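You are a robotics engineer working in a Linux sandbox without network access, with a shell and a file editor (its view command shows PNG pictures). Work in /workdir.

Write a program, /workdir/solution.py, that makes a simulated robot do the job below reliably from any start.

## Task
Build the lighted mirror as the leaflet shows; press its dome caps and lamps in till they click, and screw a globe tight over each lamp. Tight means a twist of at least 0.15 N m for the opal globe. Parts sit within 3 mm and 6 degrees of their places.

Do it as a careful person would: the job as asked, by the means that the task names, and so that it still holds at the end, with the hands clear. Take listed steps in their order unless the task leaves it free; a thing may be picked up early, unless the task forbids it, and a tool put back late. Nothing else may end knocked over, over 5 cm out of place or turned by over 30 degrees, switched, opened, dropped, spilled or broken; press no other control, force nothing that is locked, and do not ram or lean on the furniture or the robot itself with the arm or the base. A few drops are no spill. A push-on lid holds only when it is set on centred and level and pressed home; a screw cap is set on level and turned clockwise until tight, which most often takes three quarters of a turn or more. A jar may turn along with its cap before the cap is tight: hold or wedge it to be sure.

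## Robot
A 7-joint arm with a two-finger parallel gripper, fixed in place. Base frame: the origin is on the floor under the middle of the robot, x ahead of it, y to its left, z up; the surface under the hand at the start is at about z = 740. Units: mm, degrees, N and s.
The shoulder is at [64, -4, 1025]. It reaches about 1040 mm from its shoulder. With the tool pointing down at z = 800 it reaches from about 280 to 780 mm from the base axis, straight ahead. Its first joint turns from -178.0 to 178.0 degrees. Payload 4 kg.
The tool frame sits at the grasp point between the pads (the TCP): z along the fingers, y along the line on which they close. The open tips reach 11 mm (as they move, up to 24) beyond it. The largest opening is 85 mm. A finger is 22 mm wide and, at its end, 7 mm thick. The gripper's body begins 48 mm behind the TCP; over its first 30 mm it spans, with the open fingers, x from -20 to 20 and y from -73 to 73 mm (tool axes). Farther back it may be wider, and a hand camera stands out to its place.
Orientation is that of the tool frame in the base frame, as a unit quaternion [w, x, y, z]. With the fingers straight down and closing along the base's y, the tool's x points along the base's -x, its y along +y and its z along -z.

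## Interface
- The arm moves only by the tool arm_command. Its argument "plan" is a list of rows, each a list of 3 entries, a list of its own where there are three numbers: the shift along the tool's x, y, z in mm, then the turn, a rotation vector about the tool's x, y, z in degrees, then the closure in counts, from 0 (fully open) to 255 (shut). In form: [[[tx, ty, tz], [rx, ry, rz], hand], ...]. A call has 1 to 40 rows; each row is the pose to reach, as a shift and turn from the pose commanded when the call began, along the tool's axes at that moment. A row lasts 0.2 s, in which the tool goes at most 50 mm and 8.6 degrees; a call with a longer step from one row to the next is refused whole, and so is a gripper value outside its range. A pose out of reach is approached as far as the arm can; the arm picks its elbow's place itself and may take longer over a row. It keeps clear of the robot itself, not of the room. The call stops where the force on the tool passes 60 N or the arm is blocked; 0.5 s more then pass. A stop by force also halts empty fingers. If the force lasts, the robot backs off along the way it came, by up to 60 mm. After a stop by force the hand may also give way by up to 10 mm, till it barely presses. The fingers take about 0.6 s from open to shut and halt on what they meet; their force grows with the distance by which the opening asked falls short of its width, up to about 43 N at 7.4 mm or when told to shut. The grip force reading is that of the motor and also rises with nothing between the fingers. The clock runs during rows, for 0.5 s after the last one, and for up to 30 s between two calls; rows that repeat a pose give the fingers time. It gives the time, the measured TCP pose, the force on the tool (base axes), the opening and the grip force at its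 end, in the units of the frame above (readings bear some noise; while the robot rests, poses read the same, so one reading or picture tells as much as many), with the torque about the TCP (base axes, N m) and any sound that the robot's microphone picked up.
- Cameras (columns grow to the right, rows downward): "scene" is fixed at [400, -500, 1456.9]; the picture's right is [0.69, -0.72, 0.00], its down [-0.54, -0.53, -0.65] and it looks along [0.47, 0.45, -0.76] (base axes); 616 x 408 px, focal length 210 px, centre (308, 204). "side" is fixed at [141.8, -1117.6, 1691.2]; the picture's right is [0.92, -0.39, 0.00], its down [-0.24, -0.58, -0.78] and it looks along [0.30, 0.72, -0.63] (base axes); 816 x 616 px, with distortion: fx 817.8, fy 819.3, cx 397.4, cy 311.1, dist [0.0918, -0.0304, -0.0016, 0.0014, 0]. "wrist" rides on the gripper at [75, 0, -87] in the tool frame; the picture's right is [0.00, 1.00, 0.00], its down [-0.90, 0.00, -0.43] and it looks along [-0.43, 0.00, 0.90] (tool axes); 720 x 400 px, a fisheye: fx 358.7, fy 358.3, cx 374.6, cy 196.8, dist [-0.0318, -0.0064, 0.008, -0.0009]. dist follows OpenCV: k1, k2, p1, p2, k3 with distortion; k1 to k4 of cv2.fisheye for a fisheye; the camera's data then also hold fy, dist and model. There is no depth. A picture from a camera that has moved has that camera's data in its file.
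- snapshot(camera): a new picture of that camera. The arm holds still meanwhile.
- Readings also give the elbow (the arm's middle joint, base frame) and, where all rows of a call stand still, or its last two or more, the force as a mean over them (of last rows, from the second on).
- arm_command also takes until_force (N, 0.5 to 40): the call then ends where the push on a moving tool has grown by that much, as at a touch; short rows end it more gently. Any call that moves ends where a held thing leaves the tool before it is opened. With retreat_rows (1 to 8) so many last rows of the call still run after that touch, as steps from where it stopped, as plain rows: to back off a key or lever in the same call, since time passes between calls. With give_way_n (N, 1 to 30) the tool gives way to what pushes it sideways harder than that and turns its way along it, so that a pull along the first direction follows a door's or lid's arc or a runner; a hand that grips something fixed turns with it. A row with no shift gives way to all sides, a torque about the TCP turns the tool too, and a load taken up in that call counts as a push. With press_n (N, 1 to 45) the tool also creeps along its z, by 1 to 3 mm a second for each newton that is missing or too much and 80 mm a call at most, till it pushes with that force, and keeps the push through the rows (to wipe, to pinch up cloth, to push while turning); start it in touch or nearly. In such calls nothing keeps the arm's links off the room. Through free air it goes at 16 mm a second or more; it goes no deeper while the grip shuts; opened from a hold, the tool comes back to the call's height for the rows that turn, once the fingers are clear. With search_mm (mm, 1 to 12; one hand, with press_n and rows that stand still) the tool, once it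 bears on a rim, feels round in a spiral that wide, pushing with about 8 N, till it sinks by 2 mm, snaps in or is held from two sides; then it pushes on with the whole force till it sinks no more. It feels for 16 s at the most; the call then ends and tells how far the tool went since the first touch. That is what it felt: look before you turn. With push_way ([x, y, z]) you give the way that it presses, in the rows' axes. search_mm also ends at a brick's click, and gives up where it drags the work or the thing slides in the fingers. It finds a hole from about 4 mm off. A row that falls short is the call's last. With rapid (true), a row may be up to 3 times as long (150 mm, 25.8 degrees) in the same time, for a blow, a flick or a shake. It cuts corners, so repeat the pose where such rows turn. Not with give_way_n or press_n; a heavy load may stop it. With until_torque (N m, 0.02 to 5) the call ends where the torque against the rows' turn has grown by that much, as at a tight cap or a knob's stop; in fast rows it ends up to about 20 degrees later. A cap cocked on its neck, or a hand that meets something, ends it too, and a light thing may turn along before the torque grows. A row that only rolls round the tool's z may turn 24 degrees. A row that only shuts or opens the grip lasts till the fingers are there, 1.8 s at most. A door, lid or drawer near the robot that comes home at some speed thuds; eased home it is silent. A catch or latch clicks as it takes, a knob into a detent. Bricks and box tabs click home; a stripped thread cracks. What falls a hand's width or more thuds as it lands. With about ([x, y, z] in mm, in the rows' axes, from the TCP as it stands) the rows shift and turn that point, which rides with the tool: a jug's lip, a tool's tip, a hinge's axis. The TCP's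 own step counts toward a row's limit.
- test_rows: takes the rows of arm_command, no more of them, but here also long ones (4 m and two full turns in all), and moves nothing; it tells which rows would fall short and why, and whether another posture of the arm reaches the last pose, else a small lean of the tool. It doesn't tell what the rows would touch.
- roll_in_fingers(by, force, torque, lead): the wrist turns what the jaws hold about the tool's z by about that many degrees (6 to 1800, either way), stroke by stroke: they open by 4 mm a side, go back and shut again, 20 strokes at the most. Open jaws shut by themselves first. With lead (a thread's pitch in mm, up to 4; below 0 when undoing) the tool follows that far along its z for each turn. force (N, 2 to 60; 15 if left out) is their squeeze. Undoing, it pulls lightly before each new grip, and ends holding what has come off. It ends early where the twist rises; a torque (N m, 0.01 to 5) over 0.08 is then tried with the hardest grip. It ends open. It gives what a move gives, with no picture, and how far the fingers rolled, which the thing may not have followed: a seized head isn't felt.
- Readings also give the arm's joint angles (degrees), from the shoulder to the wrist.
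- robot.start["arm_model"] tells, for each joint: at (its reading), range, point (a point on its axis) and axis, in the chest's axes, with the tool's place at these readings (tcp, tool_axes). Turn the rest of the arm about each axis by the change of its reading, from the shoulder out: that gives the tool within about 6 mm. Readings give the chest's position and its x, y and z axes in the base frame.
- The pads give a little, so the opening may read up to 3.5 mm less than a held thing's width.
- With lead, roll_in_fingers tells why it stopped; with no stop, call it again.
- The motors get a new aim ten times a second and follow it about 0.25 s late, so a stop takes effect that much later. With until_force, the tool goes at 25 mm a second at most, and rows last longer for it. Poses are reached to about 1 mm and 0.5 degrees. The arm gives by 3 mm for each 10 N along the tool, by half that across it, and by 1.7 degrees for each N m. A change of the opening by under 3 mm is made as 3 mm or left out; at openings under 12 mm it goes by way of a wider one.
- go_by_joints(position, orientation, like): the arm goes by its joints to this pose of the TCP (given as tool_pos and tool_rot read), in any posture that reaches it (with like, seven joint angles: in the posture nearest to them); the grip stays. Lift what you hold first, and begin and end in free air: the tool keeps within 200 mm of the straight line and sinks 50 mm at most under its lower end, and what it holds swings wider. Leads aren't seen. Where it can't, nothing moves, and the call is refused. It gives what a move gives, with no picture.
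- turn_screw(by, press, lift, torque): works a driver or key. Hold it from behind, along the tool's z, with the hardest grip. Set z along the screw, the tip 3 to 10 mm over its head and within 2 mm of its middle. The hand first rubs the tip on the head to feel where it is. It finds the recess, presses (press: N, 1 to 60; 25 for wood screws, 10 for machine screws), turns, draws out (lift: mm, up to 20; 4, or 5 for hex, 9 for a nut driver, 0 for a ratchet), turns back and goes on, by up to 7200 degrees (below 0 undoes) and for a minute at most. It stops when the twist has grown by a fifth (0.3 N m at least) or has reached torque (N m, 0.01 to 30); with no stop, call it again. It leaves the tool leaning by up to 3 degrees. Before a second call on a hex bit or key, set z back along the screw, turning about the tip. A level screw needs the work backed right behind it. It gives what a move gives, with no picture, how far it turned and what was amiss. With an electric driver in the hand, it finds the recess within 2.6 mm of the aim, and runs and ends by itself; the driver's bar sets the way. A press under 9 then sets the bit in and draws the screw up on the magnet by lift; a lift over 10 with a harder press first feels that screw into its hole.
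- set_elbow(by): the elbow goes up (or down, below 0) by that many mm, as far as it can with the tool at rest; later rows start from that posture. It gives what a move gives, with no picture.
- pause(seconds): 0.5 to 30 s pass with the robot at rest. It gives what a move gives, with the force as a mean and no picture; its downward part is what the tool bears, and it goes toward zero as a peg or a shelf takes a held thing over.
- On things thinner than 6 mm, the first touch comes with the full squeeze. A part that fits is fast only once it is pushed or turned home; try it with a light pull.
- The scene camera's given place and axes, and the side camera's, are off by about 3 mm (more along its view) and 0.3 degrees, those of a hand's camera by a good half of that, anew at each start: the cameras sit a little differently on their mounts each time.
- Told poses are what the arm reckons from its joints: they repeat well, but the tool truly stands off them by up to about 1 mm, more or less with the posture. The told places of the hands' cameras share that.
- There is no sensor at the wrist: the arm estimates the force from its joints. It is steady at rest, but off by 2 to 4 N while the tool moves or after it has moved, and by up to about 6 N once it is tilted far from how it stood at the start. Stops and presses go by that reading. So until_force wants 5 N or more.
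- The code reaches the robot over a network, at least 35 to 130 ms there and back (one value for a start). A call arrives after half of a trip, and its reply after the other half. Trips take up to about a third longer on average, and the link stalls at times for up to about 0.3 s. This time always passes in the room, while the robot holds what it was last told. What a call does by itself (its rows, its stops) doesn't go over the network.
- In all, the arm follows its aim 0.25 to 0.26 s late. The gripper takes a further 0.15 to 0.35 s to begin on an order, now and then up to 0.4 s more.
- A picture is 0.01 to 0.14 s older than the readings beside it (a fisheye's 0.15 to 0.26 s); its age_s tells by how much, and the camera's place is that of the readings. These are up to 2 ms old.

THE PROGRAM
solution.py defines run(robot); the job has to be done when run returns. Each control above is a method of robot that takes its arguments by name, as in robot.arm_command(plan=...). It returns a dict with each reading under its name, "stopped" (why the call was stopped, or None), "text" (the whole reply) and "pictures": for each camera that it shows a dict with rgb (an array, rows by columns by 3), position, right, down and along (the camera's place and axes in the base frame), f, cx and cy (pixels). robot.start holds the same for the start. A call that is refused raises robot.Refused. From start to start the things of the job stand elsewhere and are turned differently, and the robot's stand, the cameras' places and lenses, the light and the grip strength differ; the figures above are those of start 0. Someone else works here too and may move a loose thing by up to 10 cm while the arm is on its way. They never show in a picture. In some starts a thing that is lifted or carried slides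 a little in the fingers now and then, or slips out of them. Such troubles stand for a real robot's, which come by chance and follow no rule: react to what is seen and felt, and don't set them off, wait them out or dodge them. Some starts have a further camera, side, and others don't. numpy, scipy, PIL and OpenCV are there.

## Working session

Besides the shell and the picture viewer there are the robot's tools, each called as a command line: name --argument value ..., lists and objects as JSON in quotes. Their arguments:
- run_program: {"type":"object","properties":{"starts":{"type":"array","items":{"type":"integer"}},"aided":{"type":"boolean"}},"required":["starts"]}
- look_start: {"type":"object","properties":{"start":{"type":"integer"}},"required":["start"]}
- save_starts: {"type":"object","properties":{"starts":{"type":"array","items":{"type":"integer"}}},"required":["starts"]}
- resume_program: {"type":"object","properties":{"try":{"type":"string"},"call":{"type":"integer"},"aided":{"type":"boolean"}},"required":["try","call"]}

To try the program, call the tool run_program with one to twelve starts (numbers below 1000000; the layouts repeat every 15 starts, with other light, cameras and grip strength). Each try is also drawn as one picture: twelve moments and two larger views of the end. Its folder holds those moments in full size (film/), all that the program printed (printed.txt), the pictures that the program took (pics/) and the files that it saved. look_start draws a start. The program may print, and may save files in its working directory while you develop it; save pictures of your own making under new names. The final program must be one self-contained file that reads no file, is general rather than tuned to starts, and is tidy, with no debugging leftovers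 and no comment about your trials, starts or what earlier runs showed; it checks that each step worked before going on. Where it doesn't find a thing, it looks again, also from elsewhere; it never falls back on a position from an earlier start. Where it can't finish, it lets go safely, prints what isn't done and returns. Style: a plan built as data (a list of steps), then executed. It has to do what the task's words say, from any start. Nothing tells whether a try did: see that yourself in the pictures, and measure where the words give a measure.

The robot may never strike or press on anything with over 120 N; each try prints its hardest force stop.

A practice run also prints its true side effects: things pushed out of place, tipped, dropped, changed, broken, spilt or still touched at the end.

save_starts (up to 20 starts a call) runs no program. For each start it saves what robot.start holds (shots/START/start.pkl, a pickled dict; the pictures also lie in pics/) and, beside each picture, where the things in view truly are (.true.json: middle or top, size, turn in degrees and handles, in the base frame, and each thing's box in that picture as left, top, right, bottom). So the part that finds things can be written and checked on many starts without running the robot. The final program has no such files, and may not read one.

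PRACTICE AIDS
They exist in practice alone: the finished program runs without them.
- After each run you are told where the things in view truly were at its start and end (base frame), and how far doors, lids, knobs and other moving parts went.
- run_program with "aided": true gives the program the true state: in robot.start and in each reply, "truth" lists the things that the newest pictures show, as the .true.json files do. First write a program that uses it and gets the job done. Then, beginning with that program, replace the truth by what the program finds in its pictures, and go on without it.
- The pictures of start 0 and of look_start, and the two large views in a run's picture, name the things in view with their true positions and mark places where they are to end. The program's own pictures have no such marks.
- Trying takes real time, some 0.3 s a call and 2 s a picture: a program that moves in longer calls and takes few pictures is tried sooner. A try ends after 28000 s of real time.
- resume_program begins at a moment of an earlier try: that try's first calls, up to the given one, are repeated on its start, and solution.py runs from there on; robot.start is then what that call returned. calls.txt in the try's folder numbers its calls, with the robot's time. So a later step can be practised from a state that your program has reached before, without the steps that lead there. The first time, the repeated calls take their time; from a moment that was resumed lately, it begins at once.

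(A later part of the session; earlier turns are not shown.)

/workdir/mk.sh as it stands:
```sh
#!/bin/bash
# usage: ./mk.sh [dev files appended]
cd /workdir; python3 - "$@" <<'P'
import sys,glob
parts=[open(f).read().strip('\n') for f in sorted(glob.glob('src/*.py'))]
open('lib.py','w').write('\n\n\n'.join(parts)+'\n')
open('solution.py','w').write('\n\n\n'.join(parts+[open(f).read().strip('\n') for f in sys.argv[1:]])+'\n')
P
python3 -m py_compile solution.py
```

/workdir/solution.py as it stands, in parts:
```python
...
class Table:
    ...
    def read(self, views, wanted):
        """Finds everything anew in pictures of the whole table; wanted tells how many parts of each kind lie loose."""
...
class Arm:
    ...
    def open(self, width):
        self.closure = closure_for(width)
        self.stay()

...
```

```bash
cd /workdir; cat src/50_arm.py src/25_fitting.py; cat t/dev.py t/devjob.py; cat t/ed.py
```

```text
# ---------------------------------------------------------------- the arm

def closure_for(width):
    return int(round(np.clip((85.0 - width) * 3.0, 0, 255)))


class Arm:
    """Moves the tool to poses in the base frame. Rows count from the commanded pose, so that is tracked."""

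    def __init__(self, robot):
        self.robot = robot
        self.state = robot.start
        self.aim = self.pose
        self.aim_samples = 1
        self.clicks = 0
        self.closure = closure_for(self.width)
        self.camera = Camera(robot.start["pictures"]["wrist"], self.pose)
        self.shoulder = np.add(robot.start["chest position"], robot.start["arm_model"]["point"][0]) * [1, 1, 0]
        self.shoulder[2] = robot.start["chest position"][2]

    @property
    def pose(self):
        w, x, y, z = self.state["tool_rot"]
        pose = shift(*self.state["tool_pos"])
        pose[:3, :3] = Rotation.from_quat([x, y, z, w]).as_matrix()
        return pose

    @property
    def width(self):
        return self.state["width"]

    @property
    def stopped(self):
        return self.state["stopped"] or ""

    @property
    def joints(self):
        return self.state["joint angles"]

    def look(self):
        picture = self.robot.snapshot(camera="wrist")["pictures"]["wrist"]
        return View(self.camera, picture["rgb"], self.pose, self.width)

    def aimed(self, point, distance, heading, pitch):
        """The pose at which the camera looks straight at a point."""
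        turn = hand_turn(heading, pitch)
        return shift(*(point - apply(turn @ self.camera.mount, (0, 0, distance)))) @ turn

    # -- reach

    def wrist_of(self, pose):
        return pose[..., :3, 3] - WRIST_TO_TCP * pose[..., :3, 2] - self.shoulder

    def strain(self, poses):
        """How near poses come to the arm's limits: 0 is easy, over 1 is out of reach."""
        wrist = self.wrist_of(poses)
        span = np.linalg.norm(wrist, axis=-1, keepdims=True)
        along = wrist / span
        across = UP - along * along[..., 2:]
        across /= np.linalg.norm(across, axis=-1, keepdims=True)
        foot = np.clip((UPPER_ARM ** 2 - FOREARM ** 2 + span ** 2) / (2 * span), -UPPER_ARM, UPPER_ARM)
        forearm = wrist - along * foot - across * np.sqrt(UPPER_ARM ** 2 - foot ** 2)
        forearm /= np.linalg.norm(forearm, axis=-1, keepdims=True)
        x, y, z = (poses[..., :3, i] for i in range(3))
        bend = np.degrees(np.arccos(np.clip((forearm * z).sum(-1), -1, 1)))
        sideways = np.cross(across, along)
        hinge = np.cross(forearm, z) + 0.3 * sideways
        roll = np.degrees(np.arctan2((hinge * x).sum(-1), -(hinge * y).sum(-1)))
        twist = np.degrees(np.arccos(np.clip((hinge * sideways).sum(-1) / np.linalg.norm(hinge, axis=-1), -1, 1)))
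        heading = np.degrees(np.arctan2(x[..., 1] + y[..., 0], x[..., 0] - y[..., 1])
                             - np.arctan2(wrist[..., 1], wrist[..., 0]))
        span = span[..., 0]
        return np.maximum.reduce([(span - 620) / (FULL_SPAN - 620), (400 - span) / 90, (bend - 80) / 25,
                                  (30 - bend) / 40, (np.abs(roll) - 105) / 45, (np.abs(wrap(heading)) - 120) / 45,
                                  (twist - 70) / 40, np.zeros_like(span)])

    @property
    def awkward(self):
        """Whether the arm has drifted far from its plain posture."""
        return self.state["elbow"][2] < self.shoulder[2] + 60 or (self.joints[5] < -20 and abs(self.joints[4]) > 90)

    def reaches(self, *goals):
        """Whether the arm can go straight through these poses in its present posture."""
        poses = [self.aim]
        for goal in goals:
            poses += self.path(poses[-1], goal, 90.0, 16.0)
        picks = np.unique(np.linspace(1, len(poses) - 1, 40).round().astype(int))
        plan, turn = [], np.zeros(3)
        for step in (inverse(self.aim) @ poses[i] for i in picks):
            short = turn_of(step)
            turn = min(short, short * (1 - 360 / max(norm(short), 1)), key=lambda option: norm(option - turn))
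            plan.append([step[:3, 3].tolist(), turn.tolist(), self.closure])
        return "would fall short" not in self.robot.test_rows(plan=plan)["text"]

    def eased(self, pose, span=FULL_SPAN):
        """The pose, leant about the TCP as little as brings the wrist within span of the shoulder."""
        for _ in range(3):
            wrist = self.wrist_of(pose)
            axis = np.cross(pose[:3, 2], wrist) / norm(wrist)
            if norm(wrist) > span and norm(axis) > 0.3:
                lean = math.degrees((norm(wrist) - span) / WRIST_TO_TCP) / norm(axis) ** 2
                pose = turned_at(pose, rot(axis * lean), pose[:3, 3])
        return pose

    def path(self, start, goal, step=45.0, turn=8.0):
        """Poses from start to goal; the hand turns the way round that its last joint allows."""
        (lean0, heading0), (lean1, heading1) = lean_and_heading(start), lean_and_heading(goal)
        side0, side1 = bearing(self.wrist_of(start)), bearing(self.wrist_of(goal))
        roll0 = wrap(heading0 - side0)
        if abs(roll0) > 150 and abs(self.joints[6]) > 100:
            roll0 = self.joints[6] + wrap(roll0 - self.joints[6])
        spin = wrap(heading1 - heading0)
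        if abs(spin) > 10:
            spin = wrap(heading1 - side1) + side1 - roll0 - side0
        way = goal[:3, 3] - start[:3, 3]
        count = max(1, math.ceil(norm(way) / step), math.ceil(math.hypot(norm(lean1 - lean0), spin) / turn))
        while True:
            poses = [self.eased(shift(*(start[:3, 3] + way * t)) @ rot(lean0 + (lean1 - lean0) * t)
                                @ hand_turn(heading0 + spin * t)) for t in np.arange(count + 1) / count]
            if max(norm(turn_of(a.T @ b)) for a, b in zip(poses, poses[1:])) <= turn + 0.01:
                return poses[1:]
            count += 1

    # -- moves

    def rows(self, rows, **options):
        """One call of arm_command; rows are (shift, turn) pairs."""
        plan = [[[float(v) for v in way], [float(v) for v in turn], self.closure] for way, turn in rows]
        self.state = self.robot.arm_command(plan=plan, **options)
        self.clicks += any(line.startswith("heard") and ("snap" in line or "click" in line)
                           for line in self.state["text"].splitlines())
        way, turn = rows[-1]
        if "on the row's line" in self.state["text"] and norm(way) > 1 and norm(turn) < 2:
            share = np.dot(way, (inverse(self.aim) @ self.pose)[:3, 3]) / np.dot(way, way)
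            self.aim, self.aim_samples = self.aim @ nudge(share * np.concatenate(rows[-1])), min(self.aim_samples, 2)
        elif self.stopped or "press_n" in options:
            self.aim, self.aim_samples = self.pose, 0
        else:
            self.aim = self.aim @ nudge(np.concatenate(rows[-1]))

    def _learn_aim(self):
        """In free air the tool stands at the commanded pose but for friction, which averages out."""
        miss = inverse(self.aim) @ self.pose
        if norm(miss[:3, 3]) > 2.5 or norm(turn_of(miss)) > 1.5:
            self.aim_samples = 0
        self.aim_samples += 1
        self.aim = self.aim @ nudge(np.concatenate([miss[:3, 3], turn_of(miss)]) * max(1 / self.aim_samples, 0.2))

    def follow(self, poses, rest=2, **options):
        """Goes through poses in as few calls as will do; returns False where a call was stopped."""
        poses = list(poses) + [poses[-1]] * rest
        while poses:
            rows, base = [], inverse(self.aim)
            for pose in poses[:40]:
                local = base @ pose
                way, turn = local[:3, 3], turn_of(local)
                last_way, last_turn = rows[-1] if rows else (np.zeros(3), np.zeros(3))
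                if rows and (norm(turn - last_turn) > 8.5 or norm(way - last_way) > 49.5):
                    break
                rows.append((way, turn))
            self.rows(rows, **options)
            if self.stopped:
                return False
            poses = poses[len(rows):]
        return True

    def move(self, *goals, step=40.0):
        """Straight moves through free air, easing round the corners."""
        for corners in (goals, goals[-1:]):
            poses = [self.aim]
            for corner in corners:
                poses += self.path(poses[-1], corner, step, 7.5)
                poses.append(poses[-1])
            if not self.follow(poses[1:], rest=1):
                raise Trouble(f"the arm {self.stopped}")
            miss = inverse(self.aim) @ self.pose
            self._learn_aim()
            if norm(miss[:3, 3]) < 8 and norm(turn_of(miss)) < 4:
                return
        raise Trouble("the arm fell short of a pose")

    def rise(self, by, step=15.0):
        self.move(raised(self.aim, by), step=step)

    def lower(self, goal, beyond, force=7.0, gently=7.0):
        """Sinks to goal, or up to so far beyond, until it touches. Gives the height over goal at which it ended."""
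        near = raised(goal, min(gently, self.aim[2, 3] - goal[2, 3]))
        poses = self.path(self.aim, near, 5.0) + self.path(near, raised(goal, -beyond), 1.3)
        if not self.follow(poses, rest=1, until_force=force) and "as was asked" not in self.stopped:
            raise Trouble(f"the arm {self.stopped}")
        return self.pose[2, 3] - goal[2, 3]

    def press(self, force):
        """Pushes straight down, from a touch, up to this force."""
        self.lower(self.aim, 0.8 * force + 6, force - np.clip(self.state["force"][2], 0, force - 6))

    def search(self, force, width):
        """Feels for a hole under what the hand holds."""
        self.stay(10, press_n=force, search_mm=width, push_way=(-self.aim[2, :3]).tolist())

    def roll(self, angle):
        """Turns the hand about its own axis."""
        turns = np.linspace(0, angle, math.ceil(abs(angle) / 20) + 1)[1:]
        self.rows([(np.zeros(3), turn * UP) for turn in [*turns, angle]])
        if self.stopped:
            raise Trouble(f"the arm {self.stopped}")

    def lift_elbow(self):
        """Takes the elbow back up where it has drifted to a side."""
        if abs(self.joints[2]) > 30:
            self.state = self.robot.set_elbow(by=300)

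    def unscrew(self, angle):
        """Turns what the fingers stand round anticlockwise until it comes off its thread."""
        self.state = self.robot.roll_in_fingers(by=-angle, lead=-THREAD_PITCH, force=30)
        self.aim, self.aim_samples = self.pose, 0

    def go_by_joints(self, goal):
        """Goes to a pose in the plain posture, elbow up."""
        side = bearing(self.wrist_of(goal))
        x, y, z, w = Rotation.from_matrix(goal[:3, :3]).as_quat()
        like = [side, 20.0, 0.0, 90.0, 0.0, 60.0, wrap(lean_and_heading(goal)[1] - side)]
        self.state = self.robot.go_by_joints(position=goal[:3, 3].tolist(), orientation=[w, x, y, z], like=like)
        self.aim, self.aim_samples = (self.pose, 0) if self.stopped else (goal, 2)

    def stay(self, rows=1, **options):
        self.rows([(np.zeros(3), np.zeros(3))] * rows, **options)

    def open(self, width):
        self.closure = closure_for(width)
        self.stay()

    def grip(self, width):
        """Grips a thing of this width with full force, and yet stops short of anything much thinner."""
        self.open(width - 11 if width > 20 else 0)
# ---------------------------------------------------------------- fitting shapes to pictures

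RED, GREEN, BLUE = 0, 1, 2


@dataclass
class Edged:
    """A convex piece whose outline shows as a step in one colour: inside brighter (1), darker (-1) or either (0)."""
    points: np.ndarray
    channel: int
    sign: int
    straight: bool = True
    of_hand: bool = False


def outline(view, points, straight):
    """Points on the outline of a convex body under the camera, and its outward direction in the picture."""
    rays = points - view.eye
    corners = points[cv2.convexHull((rays[:, :2] / -rays[:, 2:]).astype(np.float32), returnPoints=False)[:, 0]]
    sides = np.roll(corners, -1, 0) - corners
    lengths = np.linalg.norm(sides, axis=1)
    spacing = norm(rays.mean(0)) / 150
    counts = np.maximum(1, np.round(lengths / spacing).astype(int)) if straight else (lengths < 5).astype(int)
    side = np.repeat(np.arange(len(corners)), counts)
    share = np.concatenate([(np.arange(n) + 0.5) / max(n, 1) for n in counts])
    marks = corners[side] + sides[side] * share[:, None]
    along = view.project(marks + 0.01 * sides[side]) - view.project(marks)
    return marks, along[:, ::-1] * [-1, 1] / (np.linalg.norm(along, axis=1, keepdims=True) + 1e-12)


def find_edges(view, piece, pose, reach):
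    """Looks across the outline for its step. Gives the marks that found one, where, their normals, and how many looked."""
    marks, normals = outline(view, apply(pose, piece.points), piece.straight)
    offsets = np.arange(-reach - 2, reach + 2.1, 0.5)
    pixels = view.project(marks)[:, None] + offsets[:, None] * normals[:, None]
    seen = (sample(view.clear, pixels).min(1) > 0) | piece.of_hand
    profile = sample(view.rgb[..., piece.channel].astype(np.float32), pixels)
    step = -ndimage.gaussian_filter1d(profile, 1.6, order=1) / (np.median(profile, 1, keepdims=True) + 20)
    step = step * piece.sign if piece.sign else np.abs(step)
    best = (step * (1 - 0.4 * (offsets / offsets[-1]) ** 2))[:, 2:-2].argmax(1) + 2
    before, peak, after = (step[np.arange(len(marks)), best + i] for i in (-1, 0, 1))
    good = seen & (peak > 0.018) & (peak >= before) & (peak >= after)
    offset = offsets[best] + 0.25 * (after - before) / np.maximum(2 * peak - before - after, 1e-9)
    found = view.project(marks) + offset[:, None] * normals
    return apply(inverse(pose), marks[good]), found[good], normals[good], int(seen.sum())


def fit_edges(views, pieces, guess, slack, reaches=(6, 3, 2)):
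    """The pose that lays the pieces' outlines on the pictures, and the share of outline that then fits.

    slack tells how far the thing may be from the guess, along and about its own axes.
    """
    six = np.zeros(6)
    for reach in reaches:
        edges = []
        for view in views:
            marks, found, normals, looked = zip(*(find_edges(view, p, guess @ nudge(six), reach) for p in pieces))
            edges.append((view, np.concatenate(marks), np.concatenate(found), np.concatenate(normals), sum(looked)))

        def misses(values):
            pose = guess @ nudge(values)
            return np.concatenate([((view.project(apply(pose, marks)) - found) * normals).sum(1)
                                   for view, marks, found, normals, _ in edges])

        def costs(values):
            miss = misses(values)
            return np.concatenate([miss / np.sqrt(1 + (3 * miss / reach) ** 2), values / slack])

        six = least_squares(costs, six, x_scale=slack, max_nfev=12).x
    return guess @ nudge(six), np.sum(np.abs(misses(six)) < 1) / max(sum(e[4] for e in edges), 60)


def calibrate(views):
    """Corrects the camera's place on the hand from where the pads appear; in the mean picture only they stand out."""
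    first = views[0]
    view = View(first.camera, np.mean([v.rgb for v in views], 0).astype(np.uint8), first.tool, first.width)
    pieces = [Edged(pad, RED, -1, of_hand=True) for pad in pads(view.width)]
    guesses = [view.tool @ shift(x, y, z) for x in (-2, 2) for y in (-3, 0, 3) for z in (-5, 0, 5)]
    pose, fit = max((fit_edges([view], pieces, guess, np.array([3, 3, 3, 0.02, 0.02, 0.02]), (10, 6, 3, 2))
                     for guess in guesses), key=lambda result: result[1])
    if fit < 0.4:
        raise Trouble("the camera does not show the fingers")
    view.camera.mount = shift(*(inverse(pose) @ view.tool)[:3, 3]) @ view.camera.mount


@dataclass
class Painted:
    """A small thing as it looks: convex pieces in one tint, with flat marks (corners, normal) in yellow."""
    pieces: list
    tint: tuple
    marks: list = ()
    shiny: bool = False


class Patch:
    """The piece of a picture round a point, to be compared with drawings of a small thing."""

    FINE = 4

    def __init__(self, view, shape, point, radius):
        self.view, self.shape = view, shape
        half = math.ceil(radius * view.camera.focal[0] / norm(point - view.eye))
        self.size = 2 * half
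        self.corner = np.round(view.project(point)) - half
        pixels = np.dstack(np.meshgrid(np.arange(self.size), np.arange(self.size))) + self.corner
        self.clear = sample(view.clear, pixels)[..., None].astype(np.float32)
        self.tint = sample(view.tint, pixels)
        if shape.shiny:
            blue = sample(view.colour[..., 1], pixels) / view.camera.wood[1] - 1
            self.tint = self.metal(blue, sample(view.rgb[..., GREEN], pixels) > 235)[..., None] * np.float32(shape.tint)
        # What is unlike the wood may be another thing, so leaving it uncovered costs only so much.
        strength = np.linalg.norm(self.tint, axis=-1, keepdims=True)
        self.behind = self.tint * np.maximum(1 - 0.15 / (strength + 1e-6), 0)

    def metal(self, blue, glare):
        """How much of each pixel is yellow metal: less blue than the ground, or a gleam within that."""
        rim = np.hypot(*(np.mgrid[:self.size, :self.size] - self.size / 2)) > 0.35 * self.size
        metal = np.clip((np.clip(np.percentile(blue[rim], 30), -0.08, 0.2) - blue - 0.12) / 0.18, 0, 1)
        metal[glare & (blue < 0.25)] = 1
        solid = cv2.morphologyEx((metal > 0.5).astype(np.uint8), cv2.MORPH_OPEN, np.ones((2, 2), np.uint8))
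        solid = ndimage.binary_fill_holes(cv2.morphologyEx(solid, cv2.MORPH_CLOSE, disc(max(1, self.size // 14))))
        metal = np.maximum(metal, cv2.erode(solid.astype(np.uint8), disc(1)))
        return cv2.GaussianBlur(metal.astype(np.float32), (0, 0), 0.6)

    def draw(self, pose):
        """How much of each pixel the thing covers, and how much its marks do."""
        def fill(points, value):
            pixels = ((self.view.project(apply(image, points)) - self.corner + 0.5) * self.FINE - 0.5) * 16
            cv2.fillConvexPoly(canvas, cv2.convexHull(np.round(pixels).astype(np.int32)), value, shift=4)

        canvas = np.zeros((self.size * self.FINE, self.size * self.FINE, 2), np.uint8)
        images = [pose]
        if self.view.mirror is not None and self.shape.shiny:
            images.insert(0, shift(0, 0, 2 * self.view.mirror) @ np.diag([1, 1, -1, 1]) @ pose)
        for image in images:
            eye = apply(inverse(image), self.view.eye)
            for piece in self.shape.pieces:
                fill(piece, (255, 0))
            for corners, normal in () if self.view.plain else self.shape.marks:
                if np.dot(eye - corners[0], normal) > 0:
                    fill(corners, (255, 255))
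        cover = cv2.resize(canvas, (self.size, self.size), interpolation=cv2.INTER_AREA).astype(np.float32) / 255
        cover = cv2.GaussianBlur(cover, (0, 0), 0.9)
        return cover[..., :1], cover[..., 1:]

    def surroundings(self, pose):
        """The tint behind the thing, carried in from just outside its outline."""
        hidden = ndimage.binary_dilation(self.draw(pose)[0][..., 0] > 0.3, iterations=4) | (self.clear[..., 0] == 0)
        nearest = ndimage.distance_transform_edt(hidden, return_distances=False, return_indices=True)
        return self.tint[nearest[0], nearest[1]]

    def misses(self, pose, blur):
        cover, marks = self.draw(pose)
        drawn = (1 - cover) * self.behind + (cover - marks) * np.float32(self.shape.tint) + marks * np.float32(YELLOW)
        return cv2.GaussianBlur((drawn - self.tint) * self.clear, (0, 0), blur).ravel()

    def likeness(self, pose):
        """The share of the drawing that the picture bears out, less the share of its border that looks the same.

        Where the thing and its marks blend to the wood's colour, nothing is borne out or belied.
        """
        cover, marks = self.draw(pose)
        limit, clear = 0.07 + 0.25 * abs(self.shape.tint[1]), self.clear[..., 0] > 0
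        blend = cv2.GaussianBlur((1 - marks) * np.float32(self.shape.tint) + marks * np.float32(YELLOW), (0, 0), 0.7)
        telling = (cover[..., 0] > 0.8) & (np.linalg.norm(blend, axis=-1) > limit)
        inside, touched = telling & clear, cover[..., 0] > 0.02
        border = clear & ~touched & ndimage.binary_dilation(touched, iterations=3)
        fits = np.linalg.norm(self.misses(pose, 0.7).reshape(self.size, self.size, 2), axis=-1) < limit
        same = np.linalg.norm(self.tint - self.shape.tint, axis=-1) < limit
        area = max(inside.sum(), 0.35 * telling.sum(), 30)
        return (fits & inside).sum() / area - 0.6 * (same & border).sum() / max(border.sum(), 1)


def misfit(patches, pose, blur):
    return sum(float(np.sum(patch.misses(pose, blur) ** 2)) for patch in patches)


def fit_drawing(patches, guess, axes, slack, blurs):
    """The pose at which the drawings match the patches best; one step is taken at each blur.

    slack tells how far the thing may be from the guess, along and about the given axes.
    """
    six, slack, inner = np.zeros(6), np.asarray(slack, float), inverse(axes) @ guess
    free = np.flatnonzero(slack)
    for blur in blurs:
        def misses(values):
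            return np.concatenate([patch.misses(axes @ nudge(values) @ inner, blur) for patch in patches])

        steps = np.array([0.3, 0.3, 0.3, 1.5, 1.5, 2.5]) * max(1, blur / 1.5)
        slopes = np.column_stack([(misses(six + step) - misses(six - step)) / (2 * step.sum())
                                  for step in np.diag(steps)[free]])
        pull = 0.3 / slack[free] ** 2
        six[free] -= np.linalg.solve(slopes.T @ slopes + np.diag(pull), slopes.T @ misses(six) + pull * six[free])
    return axes @ nudge(six) @ inner
import pickle, time
np.set_printoptions(precision=2,suppress=True,linewidth=200)
LOG=open('log.txt','w',buffering=1)
def log(*a): print(*a,file=LOG)
class Spy:
    """logs the calls and keeps the pictures"""
    def __init__(s,robot): s.r=robot; s.start=robot.start; s.Refused=robot.Refused; s.n=0; s.last=robot.start; s.t0=time.time(); s.tag=''; s.truth=robot.start.get('truth')
    def __getattr__(s,name):
        def f(**k):
            s.n+=1; t=time.time()
            try: o=getattr(s.r,name)(**k)
            except s.Refused as e: s.n-=1; log('REFUSED',name,e); raise
            if name=='snapshot':
                p=dict(o['pictures'][k['camera']]); rgb=p.pop('rgb')
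                cv2.imwrite('v%04d.png'%s.n,np.ascontiguousarray(rgb[:,:,::-1]))
                pickle.dump(dict(picture=p,truth=o.get('truth'),tag=s.tag,state={a:b for a,b in s.last.items() if a not in('pictures','truth')}),open('v%04d.pkl'%s.n,'wb'))
                s.truth=o.get('truth'); log('#%d snap %s'%(s.n,s.tag))
            elif name=='test_rows':
                if 'short' in o['text']: log('!!! #%d test'%s.n,o['text'])
            elif 'tool_pos' in o:
                s.last=o
                std=('time','tool_pos','tool_rot','force','wrist_torque','width','gripper_force','joint angles','elbow','chest','joints allow','mean force')
                extra=[l.replace("the force on the tool changed by as much as was asked; the commanded pose now lies on the row's line, as far along as the tool got",'TOUCH') for l in o['text'].split('\n') if not l.startswith(std)]
                log('#%d'%s.n,name[:4],len(k.get('plan',[])),{a:b for a,b in k.items() if a not in('plan','position','orientation','like','push_way')} or '','t',o['time'],'r%.0f'%(time.time()-s.t0),o['tool_pos'],'F',o['force'],'Tz',o['wrist_torque'][2],'w',o['width'],'j',[round(j) for j in o['joint angles']],*extra)
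            return o
        return f
CAM=shift(75.2,0,-87.5)@np.array([[0,-.9024,-.4309,0],[1,0,0,0],[0,-.4309,.9024,0],[0,0,0,1]])
def aimed(pt,dist,heading,pitch):
    R=hand_turn(heading,pitch); c=R@CAM
    return shift(*(np.array(pt,float)-dist*c[:3,2]-c[:3,3]))@R
import sys,traceback,inspect as _insp
_run=run
B=None
def loc(p): return apply(inverse(B.table.frame),p).round(1)
def truth_near(c,name=''):
    ts=[t for t in (B.arm.robot.truth or []) if name in t['name']]
    if not ts: return ''
    t=min(ts,key=lambda t:norm(t['centre']-c)); return 'dTRUE %s tilt %s yaw %s'%((c-t['centre']).round(1),t['tilt'],t['yaw'])
def hook(owner,name,after=None,before=None):
    f=getattr(owner,name) if owner is not None else globals()[name]
    static=owner is not None and isinstance(_insp.getattr_static(owner,name),staticmethod)
    def g(*a,**k):
        if before: before(*a,**k)
        r=f(*a,**k)
        if after: after(r,*a,**k)
        return r
    if owner is None: globals()[name]=g
    else: setattr(owner,name,staticmethod(g) if static else g)
def _init(r,s,robot):
    global B; B=s
def dpart(p): return '%s %s tilt %.1f like %.2f %s'%(p.kind.name,loc(p.centre),p.tilt,p.likeness,truth_near(p.centre,p.kind.name))
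def dhold(h): return 'hold %s alpha %.1f skew %.1f roll %.1f'%(apply(h.pose,(0,0,h.kind.middle)).round(2),h.pitch,math.degrees(math.asin(h.pose[1,2])),wrap(math.degrees(math.atan2(h.pose[1,0],h.pose[1,1])),180))
def dtool(t): return 'at %s head %d pitch %d'%(loc(t[:3,3]),wrap(bearing(t[:3,1])+90-bearing(B.table.frame[:3,0])),math.degrees(math.asin(t[2,0])))
def _read(r,T,views,wanted):
    log('= table',T.frame[:3,3].round(1),[(k.name,sum(p.kind is k for p in T.loose),n) for k,n in wanted.items()],[n for n in('pane','board','rack','leaflet') if getattr(T,n) is None],'mount',B.arm.camera.mount[:3,3].round(2),'weak',[(p.kind.name,loc(p.centre),round(p.likeness,2)) for p in T.loose if p.likeness<.7])
    pickle.dump(dict(vars(B.arm.camera)),open('cam.pk','wb'))
def tag(t):
    def f(s,*a,**k): s.arm.robot.tag=t
    return f
hook(Builder,'__init__',_init)
hook(Table,'read',_read)
hook(Builder,'find_frame',None,tag('first')); hook(Builder,'survey',None,tag('survey')); hook(Builder,'lay_pane',None,tag('pane'))
hook(Builder,'inspect',lambda r,s,p:(log('= inspected',dpart(p)),tag('hover')(s)),lambda s,p:tag('part %s %d %d %d'%(p.kind.name.split()[1],*p.centre))(s))
def held_truth(s):
    h=s.hold; T=s.arm.pose; c=apply(T@h.pose,(0,0,{CAP:7,LAMP:16,GLOBE:23}.get(h.kind,11)))
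    ts=[t for t in (s.arm.robot.truth or []) if (h.kind.name if h.kind else 'pane') in t['name']]
    if not ts: return
    t=min(ts,key=lambda t:norm(t['centre']-c))
    if norm(t['centre']-c)<30: log('= truth-hold in tool axes',((t['centre']-c)@T[:3,:3]).round(1),'tilt %s (mine %.1f) yaw %s (mine %.1f)'%(t['tilt'],angle_between((T@h.pose)[:3,2],UP),t['yaw'],bearing((T@h.pose)[:3,0])))
def _look(r,a):
    if B.hold is not None:
        held_truth(B)
        if B.hold.kind: pickle.dump((B.hold.kind.name,B.hold.pose,B.hold.width),open('h%04d.pk'%(a.robot.n),'wb'))
hook(Arm,'look',_look)
hook(Builder,'look_at_hold',lambda r,s:log('= held',dhold(s.hold)),lambda s:tag('held')(s))
hook(None,'refine',lambda r,v,p,side,slack:log('= refine',dpart(r),'moved',(r.centre-p.centre).round(1)))
def _grasp(r,s,part,relief,to_use=True,limit=0):
    if sys._getframe(2).f_code.co_name=='take': log('= grasp %.2f'%r.cost,r.tool is not None and '%s open %d %s %s'%(dtool(r.tool),r.opening,dhold(r.hold),r.hold.ready))
hook(Planner,'grasp',_grasp)
hook(Planner,'resting_place',lambda r,*a:log('= rest %.2f'%r.cost,dtool(r.tool)))
hook(Table,'fit_frame',lambda r,T,*a,**k:log('= frame fit %.2f'%r[1],(inverse(T.frame)@r[0])[:3,3].round(2),turn_of(inverse(T.frame)@r[0]).round(2),truth_near(r[0][:3,3],'frame')))
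hook(Table,'fit_pane',lambda r,v,g,*a,**k:log('= pane fit %.2f'%r[1],(inverse(g)@r[0])[:3,3].round(2),turn_of(inverse(g)@r[0]).round(2),truth_near(r[0][:3,3],'pane')))
hook(Builder,'present',lambda r,s:log('= present',r[0][1],dtool(r[2])))
hook(Arm,'lower',lambda r,s,g,*a,**k:log('= lowered %.1f'%r,(s.pose[:2,3]-g[:2,3]).round(1)))
hook(Planner,'raking',lambda r,*a:log('= rake %.2f'%r.cost,dtool(r.tool),r.way))
hook(Builder,'twist',lambda r,*a:log('= twist %.0f'%r))
hook(Builder,'carry_out',None,lambda s,a,k:log('=== STEP',a.__name__,k and k.name,'call',s.arm.robot.n))
def _trouble(s,*a):
    Exception.__init__(s,*a); log('!!! TROUBLE',*a)
Trouble.__init__=_trouble
def run(robot):
    robot=Spy(robot)
    try: _run(robot)
    except Exception: log(traceback.format_exc()); raise
hook(Builder,'push_home',lambda r,s,p:r and log('= pushed home',dpart(p)))
def sub(f,a,b,n=1):
    f='/workdir/'+f; s=open(f).read(); assert s.count(a)>=1,(f,a); open(f,'w').write(s.replace(a,b) if n==0 else s.replace(a,b,n))
def between(f,a,b,new):
    f='/workdir/'+f; s=open(f).read(); i=s.index(a); j=s.index(b,i+1) if b else len(s); open(f,'w').write(s[:i]+new+s[j:])
```

```bash
cd /workdir; ./mk.sh; awk 'length>120{print FILENAME": "FNR": "length}' src/*.py; python3 -m pyflakes solution.py 2>&1 | head; python3 - <<'P'
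import ast,re,collections
s=open('solution.py').read(); t=ast.parse(s)
names=[]
for n in ast.walk(t):
    if isinstance(n,(ast.FunctionDef,ast.ClassDef)): names.append(n.name)
for n in t.body:
    if isinstance(n,ast.Assign):
        for x in ast.walk(n.targets[0]):
            if isinstance(x,ast.Name): names.append(x.id)
    if isinstance(n,(ast.Import,ast.ImportFrom)):
        for a in n.names: names.append((a.asname or a.name).split('.')[0])
for n in ast.walk(t):
    if isinstance(n,ast.Attribute) and isinstance(n.ctx,ast.Store): names.append(n.attr)
for n in sorted(set(names)):
    c=len(re.findall(r'\b'+n+r'\b',s))
    if c<2: print('unused',n)
# unused args / locals
for f in ast.walk(t):
    if isinstance(f,ast.FunctionDef):
        st={x.id for x in ast.walk(f) if isinstance(x,ast.Name) and isinstance(x.ctx,ast.Store)}|{a.arg for a in f.args.args}
        ld={x.id for x in ast.walk(f) if isinstance(x,ast.Name) and isinstance(x.ctx,ast.Load)}
        u=st-ld-{'_','self'}
        if u: print(f.name,u)
P
grep -n "#" solution.py | grep -v "^[0-9]*:# ---" | cut -c1-170
```

```text
src/20_camera.py: 98: 123
src/20_camera.py: 106: 122
src/25_fitting.py: 32: 123
src/30_things.py: 14: 121
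src/30_things.py: 54: 121
src/30_things.py: 121: 124
python3.13: No module named pyflakes
unused run
25:FULL_SPAN = 735.0                       # from the shoulder to the wrist of the stretched arm
27:LENS_RADIUS, PALM_ROW = 1.0, 0.47       # where the fisheye's picture ends, in focal lengths from its centre
28:PITCHES = np.arange(-45, 61, 7.5)       # at which the hand can work close to the table
30:# The frame's axes: x away from the switch, z up from the table.
36:SEAT_HEIGHT = 26.0                      # of the foot of a cap, lamp or globe that is home
40:RIB_AT, RIB_HALF, RIB_TOP = 54.0, (5, 66), 16.0     # the pane lies on two ribs of its board
46:# Tints: how much more red and blue than the wood a thing holds.
48:CLOTH_RED = -0.27                       # only the blue cloth holds less red than this
253:        self.mirror = None      # the height of the mirror under the thing looked at
254:        self.plain = False      # whether white things show as blank silhouettes
476:        # What is unlike the wood may be another thing, so leaving it uncovered costs only so much.
583:    middle: float       # height of its middle over the foot
584:    radius: float       # of a ball round the middle that holds it
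585:    core: np.ndarray    # points inside it ...
586:    girth: float        # ... and how far from them nothing else can be
587:    contacts: np.ndarray  # where pads can bear on it from the side
588:    rests: tuple        # tilts at which it lies still, the handiest first
589:    pitches: tuple      # range of the hand's pitch in which it can be put in
590:    spins: int          # in how many ways round it goes in
591:    entry: float        # how far above its seat it first meets the pin or socket
592:    bare: float         # how much of it, from the foot up, the fingers must leave free
593:    hover: float        # how far above its seat it is clear to move sideways
594:    give: tuple         # how far gripping may move it, along and about its axes (y is the line of closing)
627:CAP_HOLE = turned_shape((1.2, 0), count=8), turned_shape((4.2, 0), (6, 0), count=16)    # points in it, and round it
852:    # -- heights
917:    # -- reading the pictures
941:        walls = ndimage.maximum_filter1d(top, 61, axis=0, origin=-30) == 0     # none on the robot's side
1199:    # -- reach
1274:    # -- moves
1390:STAGING_COST = 3.0      # of putting a part down to take it anew
1391:GAPS = ((18, 0.0), (10, 0.2), (5, 0.6))     # how much wider than a part the fingers may open, and the cost of each
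1443:    place: tuple = None     # a pin or socket, and the way round to put a part in there
1444:    way: np.ndarray = None  # along which to drag a part
1458:        self.whim = 0.0     # grows after a failure, so that the next choice is another
1484:    # -- grasps
1599:        if kind is GLOBE:       # the wrist is to start wound back, so that its first stroke is long
1627:        limit = STAGING_COST if rest == 0 else 12   # from its handiest rest, the next grasp is to be the last
1675:    # -- ways
1710:WRIST_SWING = 140.0     # how far the last joint turns either way in a stroke
1718:        self.wound = 0.0    # how far the globe in the hand is screwed on
1747:    # -- looking
1821:    # -- taking and putting down
1911:                if part.kind is LAMP and attempt in (2, 4):     # its blade stands awkwardly: roll it over
1915:    # -- putting in
1966:        if arm.clicks <= len(table.seated):     # each seated part has clicked once
2098:    # -- carrying out steps
```

```bash
cd /workdir; cat src/10_geometry.py src/15_hand.py src/20_camera.py; sed -n 112,165p src/35_table.py
```

```text
# ---------------------------------------------------------------- geometry

UP = np.array([0.0, 0.0, 1.0])


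def rot(vector):
    """The pose that turns by a rotation vector."""
    pose = np.eye(4)
    pose[:3, :3] = cv2.Rodrigues(np.radians(np.asarray(vector, float)))[0]
    return pose


def rot_x(angle):
    return rot([angle, 0, 0])


def rot_y(angle):
    return rot([0, angle, 0])


def rot_z(angle):
    return rot([0, 0, angle])


def shift(x, y, z):
    pose = np.eye(4)
    pose[:3, 3] = x, y, z
    return pose


def flat_pose(x, y, z, yaw):
    return shift(x, y, z) @ rot_z(yaw)


def inverse(pose):
    return np.linalg.inv(pose)


def apply(pose, points):
    return np.asarray(points, float) @ pose[:3, :3].T + pose[:3, 3]


def turn_of(pose):
    """The rotation vector of a pose."""
    return Rotation.from_matrix(pose[:3, :3]).as_rotvec(degrees=True)


def nudge(six):
    """The pose made of a shift (three numbers) and a rotation vector (three more)."""
    return shift(*six[:3]) @ rot(six[3:6])


def raised(pose, by):
    return shift(0, 0, by) @ pose


def turned_at(pose, turn, point):
    """The pose after a turn (base axes) about a point."""
    return shift(*point) @ turn @ shift(*-np.asarray(point)) @ pose


def bearing(vector):
    return math.degrees(math.atan2(vector[1], vector[0]))


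def wrap(angle, period=360.0):
    return (angle + period / 2) % period - period / 2


def norm(vector):
    return float(np.linalg.norm(vector))


def angle_between(a, b):
    return math.degrees(math.atan2(norm(np.cross(a, b)), float(np.dot(a, b))))


def swing(a, b):
    """The least turn that takes direction a to direction b."""
    axis = np.cross(a, b)
    if norm(axis) < 1e-9:
        axis = np.array([1.0, 0.0, 0.0])
    return rot(axis / norm(axis) * angle_between(a, b))


def hand_turn(heading, pitch=0.0):
    """Fingers down with the camera toward heading; a positive pitch lifts the camera's side."""
    return rot_z(heading) @ rot_y(-pitch) @ rot_x(180)


def pitch_of(tool):
    return math.degrees(math.asin(tool[2, 0]))


def lean_and_heading(pose):
    """Splits a tool pose into its lean from the vertical (a rotation vector) and its heading."""
    lean = swing(-UP, pose[:3, 2])
    return turn_of(lean), bearing((lean.T @ pose)[:3, 0])


def box(xs, ys, zs):
    """The corners of a box given by three ranges."""
    return np.array([(x, y, z) for x in xs for y in ys for z in zs], float)


def turned_shape(*rings, count=24):
    """Points on a body of revolution about z, given as (radius, z) pairs."""
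    angles = np.arange(count) * 2 * np.pi / count
    return np.array([(r * math.cos(a), r * math.sin(a), z) for r, z in rings for a in angles])


def slab(half, *zs):
    return box((-half[0], half[0]), (-half[1], half[1]), zs)


def dotted(pieces, spacing):
    """Points all over convex pieces, no two in one cube of the spacing's size."""
    shares = np.linspace(0, 1, 25)[:, None, None, None]
    points = np.vstack(list(pieces) + [(p[:, None] * shares + p * (1 - shares)).reshape(-1, 3) for p in pieces])
    return points[np.unique(np.round(points / spacing), axis=0, return_index=True)[1]]


def disc(radius):
    return (np.hypot(*np.mgrid[-radius:radius + 1, -radius:radius + 1]) <= radius + 0.3).astype(np.uint8)


def shrunk(mask, cells):
    return cv2.erode(mask.astype(np.uint8), disc(cells), borderValue=0) > 0
# ---------------------------------------------------------------- the hand's shape (tool axes)

def tip_of(width):
    """How far the finger tips reach beyond the TCP."""
    return 24.2 - 57.15 * (1 - math.cos(math.asin((width / 2 - 5.3) / 57.15)))


def both_sides(pieces):
    return [piece * [1, side, 1] for piece in pieces for side in (1, -1)]


def pads(width):
    """The pads as they look, with their bevelled tips."""
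    face = (10.93, -PAD_LENGTH), (10.93, -3.5), (8.1, 0)
    return both_sides([np.array([(side * x, width / 2 + y, tip_of(width) + z)
                                 for x, z in face for side in (1, -1) for y in (0.13, 6.68)])])


def finger_pieces(width):
    """The fingers as convex pieces, each given by its corners."""
    inner, tip = width / 2, tip_of(width)

    def prism(half, *corners):
        return np.array([(x, y, z) for x in (-half, half) for y, z in corners])

    knuckle = 62 + width * 0.08, -64 - width * 0.28
    return pads(width) + both_sides([
        prism(7.5, (inner + 7, tip - 3), (inner + 12, tip - 3), (inner + 14.5, tip - 7), (inner + 30, tip - 43),
              (inner + 7, tip - 43)),
        prism(14, (inner + 2, tip - 35), (inner + 14, tip - 35), (inner + 30, tip - 41), (inner + 33, tip - 47),
              knuckle, (inner + 2, tip - 55)),
        prism(20, (inner + 1, tip - 50), (inner + 15, tip - 50), (knuckle[0] - 8, knuckle[1] - 12), (6, -90))])


BODY = [box((-20, 20), (-43, 43), (-48, -78)),
        turned_shape((42, -78), (42, -150), count=12),
        box((-56, 0), (-25, 25), (-85, -125)),
        box((0, 97), (-22, 22), (-84, -120)),
        box((0, 80), (-47, 47), (-135, -175)),
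        turned_shape((47, -150), (47, -360), count=8)]


@lru_cache(maxsize=None)
def hand_points(width):
    """Points on the finger tips, and on all the rest of the hand."""
    tip = tip_of(width)
    full_pads = both_sides([box((-PAD_HALF, PAD_HALF), (width / 2, width / 2 + 7), (tip, tip - PAD_LENGTH))])
    pieces = finger_pieces(width)
    return dotted(full_pads + pieces[2:4], 3.5), np.vstack([dotted(pieces[4:], 10), dotted(BODY, 20)])
# ---------------------------------------------------------------- the hand's camera

class Camera:
    """What all pictures share: the lens, the camera's place on the hand, and the colour of the wood."""

    def __init__(self, picture, tool):
        u, _, vt = np.linalg.svd(np.column_stack([picture[k] for k in ("right", "down", "along")]))
        told = shift(*picture["position"])
        told[:3, :3] = u @ vt
        self.mount = inverse(tool) @ told
        self.focal = np.array([picture["f"], picture["fy"]])
        self.centre = np.array([picture["cx"], picture["cy"]])
        self.distortion = picture["dist"]
        self.wood = np.ones(2, np.float32)


class View:
    """A fisheye picture with the place of the hand that took it."""

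    def __init__(self, camera, rgb, tool, width):
        self.camera, self.rgb, self.tool, self.width = camera, np.ascontiguousarray(rgb), tool, width
        self.mirror = None      # the height of the mirror under the thing looked at
        self.plain = False      # whether white things show as blank silhouettes

    @property
    def pose(self):
        return self.tool @ self.camera.mount

    @property
    def eye(self):
        return self.pose[:3, 3]

    def project(self, points):
        pose, k = self.pose, self.camera.distortion
        local = (np.asarray(points, float) - pose[:3, 3]) @ pose[:3, :3]
        radius = np.hypot(local[..., 0], local[..., 1]) + 1e-9
        angle = np.arctan2(radius, local[..., 2])
        square = np.minimum(angle, 1.3) ** 2
        bent = angle * (1 + square * (k[0] + square * (k[1] + square * (k[2] + square * k[3]))))
        return local[..., :2] * (bent / radius)[..., None] * self.camera.focal + self.camera.centre

    @cached_property
    def colour(self):
        """Red and blue over green: shade and exposure drop out."""
        smooth = cv2.GaussianBlur(self.rgb.astype(np.float32), (0, 0), 0.6) + 4
        return smooth[..., ::2] / smooth[..., 1:2]

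    @cached_property
    def tint(self):
        """How much more red and blue than the wood each pixel holds."""
        return self.colour / self.camera.wood - 1

    @cached_property
    def light(self):
        """How bright each pixel is beside the rest of the picture."""
        green = self.rgb[..., 1].astype(np.float32)
        return green / np.percentile(green[self.clear > 0], 60)

    @cached_property
    def clear(self):
        """1 where the picture shows the room, 0 on the fingers and outside the lens."""
        height, width = self.rgb.shape[:2]
        rows, columns = np.mgrid[:height, :width]
        (cx, cy), focal = self.camera.centre, self.camera.focal[0]
        mask = ((np.hypot(columns - cx, rows - cy) < LENS_RADIUS * focal) & (rows < cy + PALM_ROW * focal))
        mask = mask.astype(np.uint8)
        for piece in finger_pieces(self.width):
            self.paint(mask, apply(self.tool, piece), 0, margin=2)
        mask[[0, 1, -2, -1]] = mask[:, [0, 1, -2, -1]] = 0
        return mask

    def paint(self, image, points, value, margin=0):
        """Fills the outline of a convex body."""
        hull = np.round(cv2.convexHull(self.project(points).astype(np.float32))).astype(np.int32)
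        cv2.fillConvexPoly(image, hull, value)
        if margin:
            cv2.polylines(image, [hull], True, value, 2 * margin)

    def without(self, bodies):
        """This view with the outlines of convex bodies left out."""
        view = copy.copy(self)
        view.tint, view.clear = self.tint, self.clear.copy()
        for body in bodies:
            self.paint(view.clear, body, 0, margin=2)
        return view

    def silhouettes(self, share, gaps):
        """This view with white things plain white and all else ground; share tells how white each pixel is."""
        view, white, to_pink = copy.copy(self), np.float32(WHITE), np.subtract(PINK, WHITE, dtype=np.float32)
        pink = (1.5 * (self.tint - white) @ to_pink / norm(to_pink) ** 2 - 0.25) * (self.tint[..., 1] > 0.05)
        share = np.clip(np.minimum(share, 1 - pink), 0, 1).astype(np.float32)
        view.tint, view.plain = cv2.morphologyEx(share, cv2.MORPH_CLOSE, disc(gaps))[..., None] * white, True
        return view

    def on_wood(self):
        """Silhouettes for a small thing far off, whose white and yellow blend but are brighter than the wood."""
        wood = (nearness(self.tint, (0, 0), 0.1) * self.clear).astype(np.float32)
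        bright = self.light * cv2.GaussianBlur(wood, (0, 0), 10) / (cv2.GaussianBlur(self.light * wood, (0, 0), 10) + 1e-4)
        share = np.maximum(np.minimum((self.tint[..., 1] - 0.04) / 0.11, (bright - 0.6) / 0.2), (bright - 1.1) / 0.2)
        return self.silhouettes(share * ~ndimage.binary_dilation(self.tint[..., 0] < CLOTH_RED, iterations=4), 2)

    def on_frame(self, glass):
        """Silhouettes for a thing on the frame; what the mirror shows is dim, and its glare is left out."""
        inside = np.zeros_like(self.clear)
        self.paint(inside, glass, 1)
        view = self.silhouettes(np.minimum((self.light - np.where(inside, 0.7, 0.45)) / 0.2, self.tint[..., 1] / 0.12), 3)
        glare = cv2.morphologyEx(inside * (self.rgb.min(-1) > 242), cv2.MORPH_OPEN, disc(1))
        view.clear, view.mirror = self.clear * (1 - cv2.dilate(glare, disc(2))), glass[:, 2].max()
        return view

    def at(self, image, points):
        """What an image of this view's size holds where the points appear."""
        return sample(image, self.project(points)[None])[0]


def sample(image, pixels):
    """The image at pixels (rows by columns by 2), 0 outside it."""
    return cv2.remap(image, pixels.astype(np.float32), None, cv2.INTER_LINEAR)


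def nearness(tints, tint, radius):
    """1 where tints are this tint, falling to 0 beyond radius."""
    return np.clip(1.5 - np.linalg.norm(tints[..., :2] - np.float32(tint), axis=-1) / radius, 0, 1)


def wood_colour(views):
    """The warmest of the common colours of these pictures."""
    colours = np.concatenate([v.colour[(v.clear > 0) & (v.light > 0.6)][::7] for v in views])
    counts = cv2.GaussianBlur(np.histogram2d(*colours.T, bins=200, range=[(0, 2)] * 2)[0], (0, 0), 2)
    peaks = np.argwhere((counts >= cv2.dilate(counts, disc(5))) & (counts > 0.3 * counts.max()))
    wood = (max(peaks, key=lambda peak: peak[0] - peak[1]) + 0.5) / 100
    return np.median(colours[np.abs(colours - wood).max(1) < 0.07], 0).astype(np.float32)
        heights = np.zeros(self.chart.shape, np.float32)
        for body in bodies:
            covered = self.chart.footprint(body)
            heights[covered] = np.maximum(heights[covered], body[:, 2].max() - self.chart.level)
        return heights

    def flat_things(self):
        things = [(self.frame, slab(FRAME_HALF, FRAME_TOP)), (self.pane, PANE_GLASS.points), (self.pane, PANE_BOSS),
                  (self.board, BOARD_EDGE.points), (self.rack, BOARD_EDGE.points + (RACK_TO_TRAY, 0, 0))]
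        return [apply(pose, points) for pose, points in things if pose is not None]

    def fittings(self):
        things = [(self.rack, RACK_BODY.points), (self.frame, box((-118, -102), (-24, 24), (40,)))]
        things += [(self.frame, turned_shape((radius, top)) + (*at, 0))
                   for at in SOCKETS for radius, top in ((16.1, 24.2), (9.5, SOCKET_TOP))]
        things += [(self.ribs, slab(RIB_HALF, RIB_TOP) + (x, 0, 0)) for x in (-RIB_AT, RIB_AT)]
        things += [(self.rack, turned_shape((8.5, 14.5)) + (RACK_TO_TRAY + x, y, 0)) for x, y in PEGS]
        return [apply(pose, points) for pose, points in things if pose is not None]

    def floor(self):
        return self.heap(self.flat_things())

    def seated_parts(self):
        return [Part(kind, self.frame @ pose) for (kind, _), pose in self.seated.items()]

    def relief(self, *but):
        """The heights of everything but these parts."""
        parts = [body for part in self.loose + self.seated_parts() if part not in but for body in part.bulk]
        return Relief(self.chart, np.maximum(self.heap(self.flat_things() + self.fittings() + parts), self.clutter))

    def grounded(self, part):
        """The part's pose with an error in height taken out, so that it rests on what is under it."""
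        floor, heights = self.floor(), part.points[:, 2] - self.chart.level
        gap = (heights - self.chart.at(floor, part.points)).min()
        sunk = (self.chart.at(cv2.erode(floor, disc(2)), part.points) - heights).max()
        return raised(part.pose, max(-np.clip(gap, -2, 4) if gap < 7 else -1, sunk))

    def free_places(self, kind):
        """The pins or sockets that are ready for a part of this kind."""
        return [at for at in (PINS if kind is CAP else SOCKETS) if self.pane_home and (kind, at) not in self.seated
                and (kind is not GLOBE or (LAMP, at) in self.seated)]

    def place_under(self, part):
        """The free pin or socket on which a cap or lamp stands, if any."""
        foot = apply(inverse(self.frame), part.pose[:3, 3])[:2]
        places = self.free_places(part.kind) if part.kind is not GLOBE and part.tilt < 20 else []
        return next((at for at in places if norm(foot - at) < 5), None)

    def move_frame(self, frame):
        self.frame = levelled(frame, self.chart.level)
        if self.pane_home:
            self.pane = self.frame @ shift(0, 0, FRAME_TOP)

    def leaflet_bodies(self):
```

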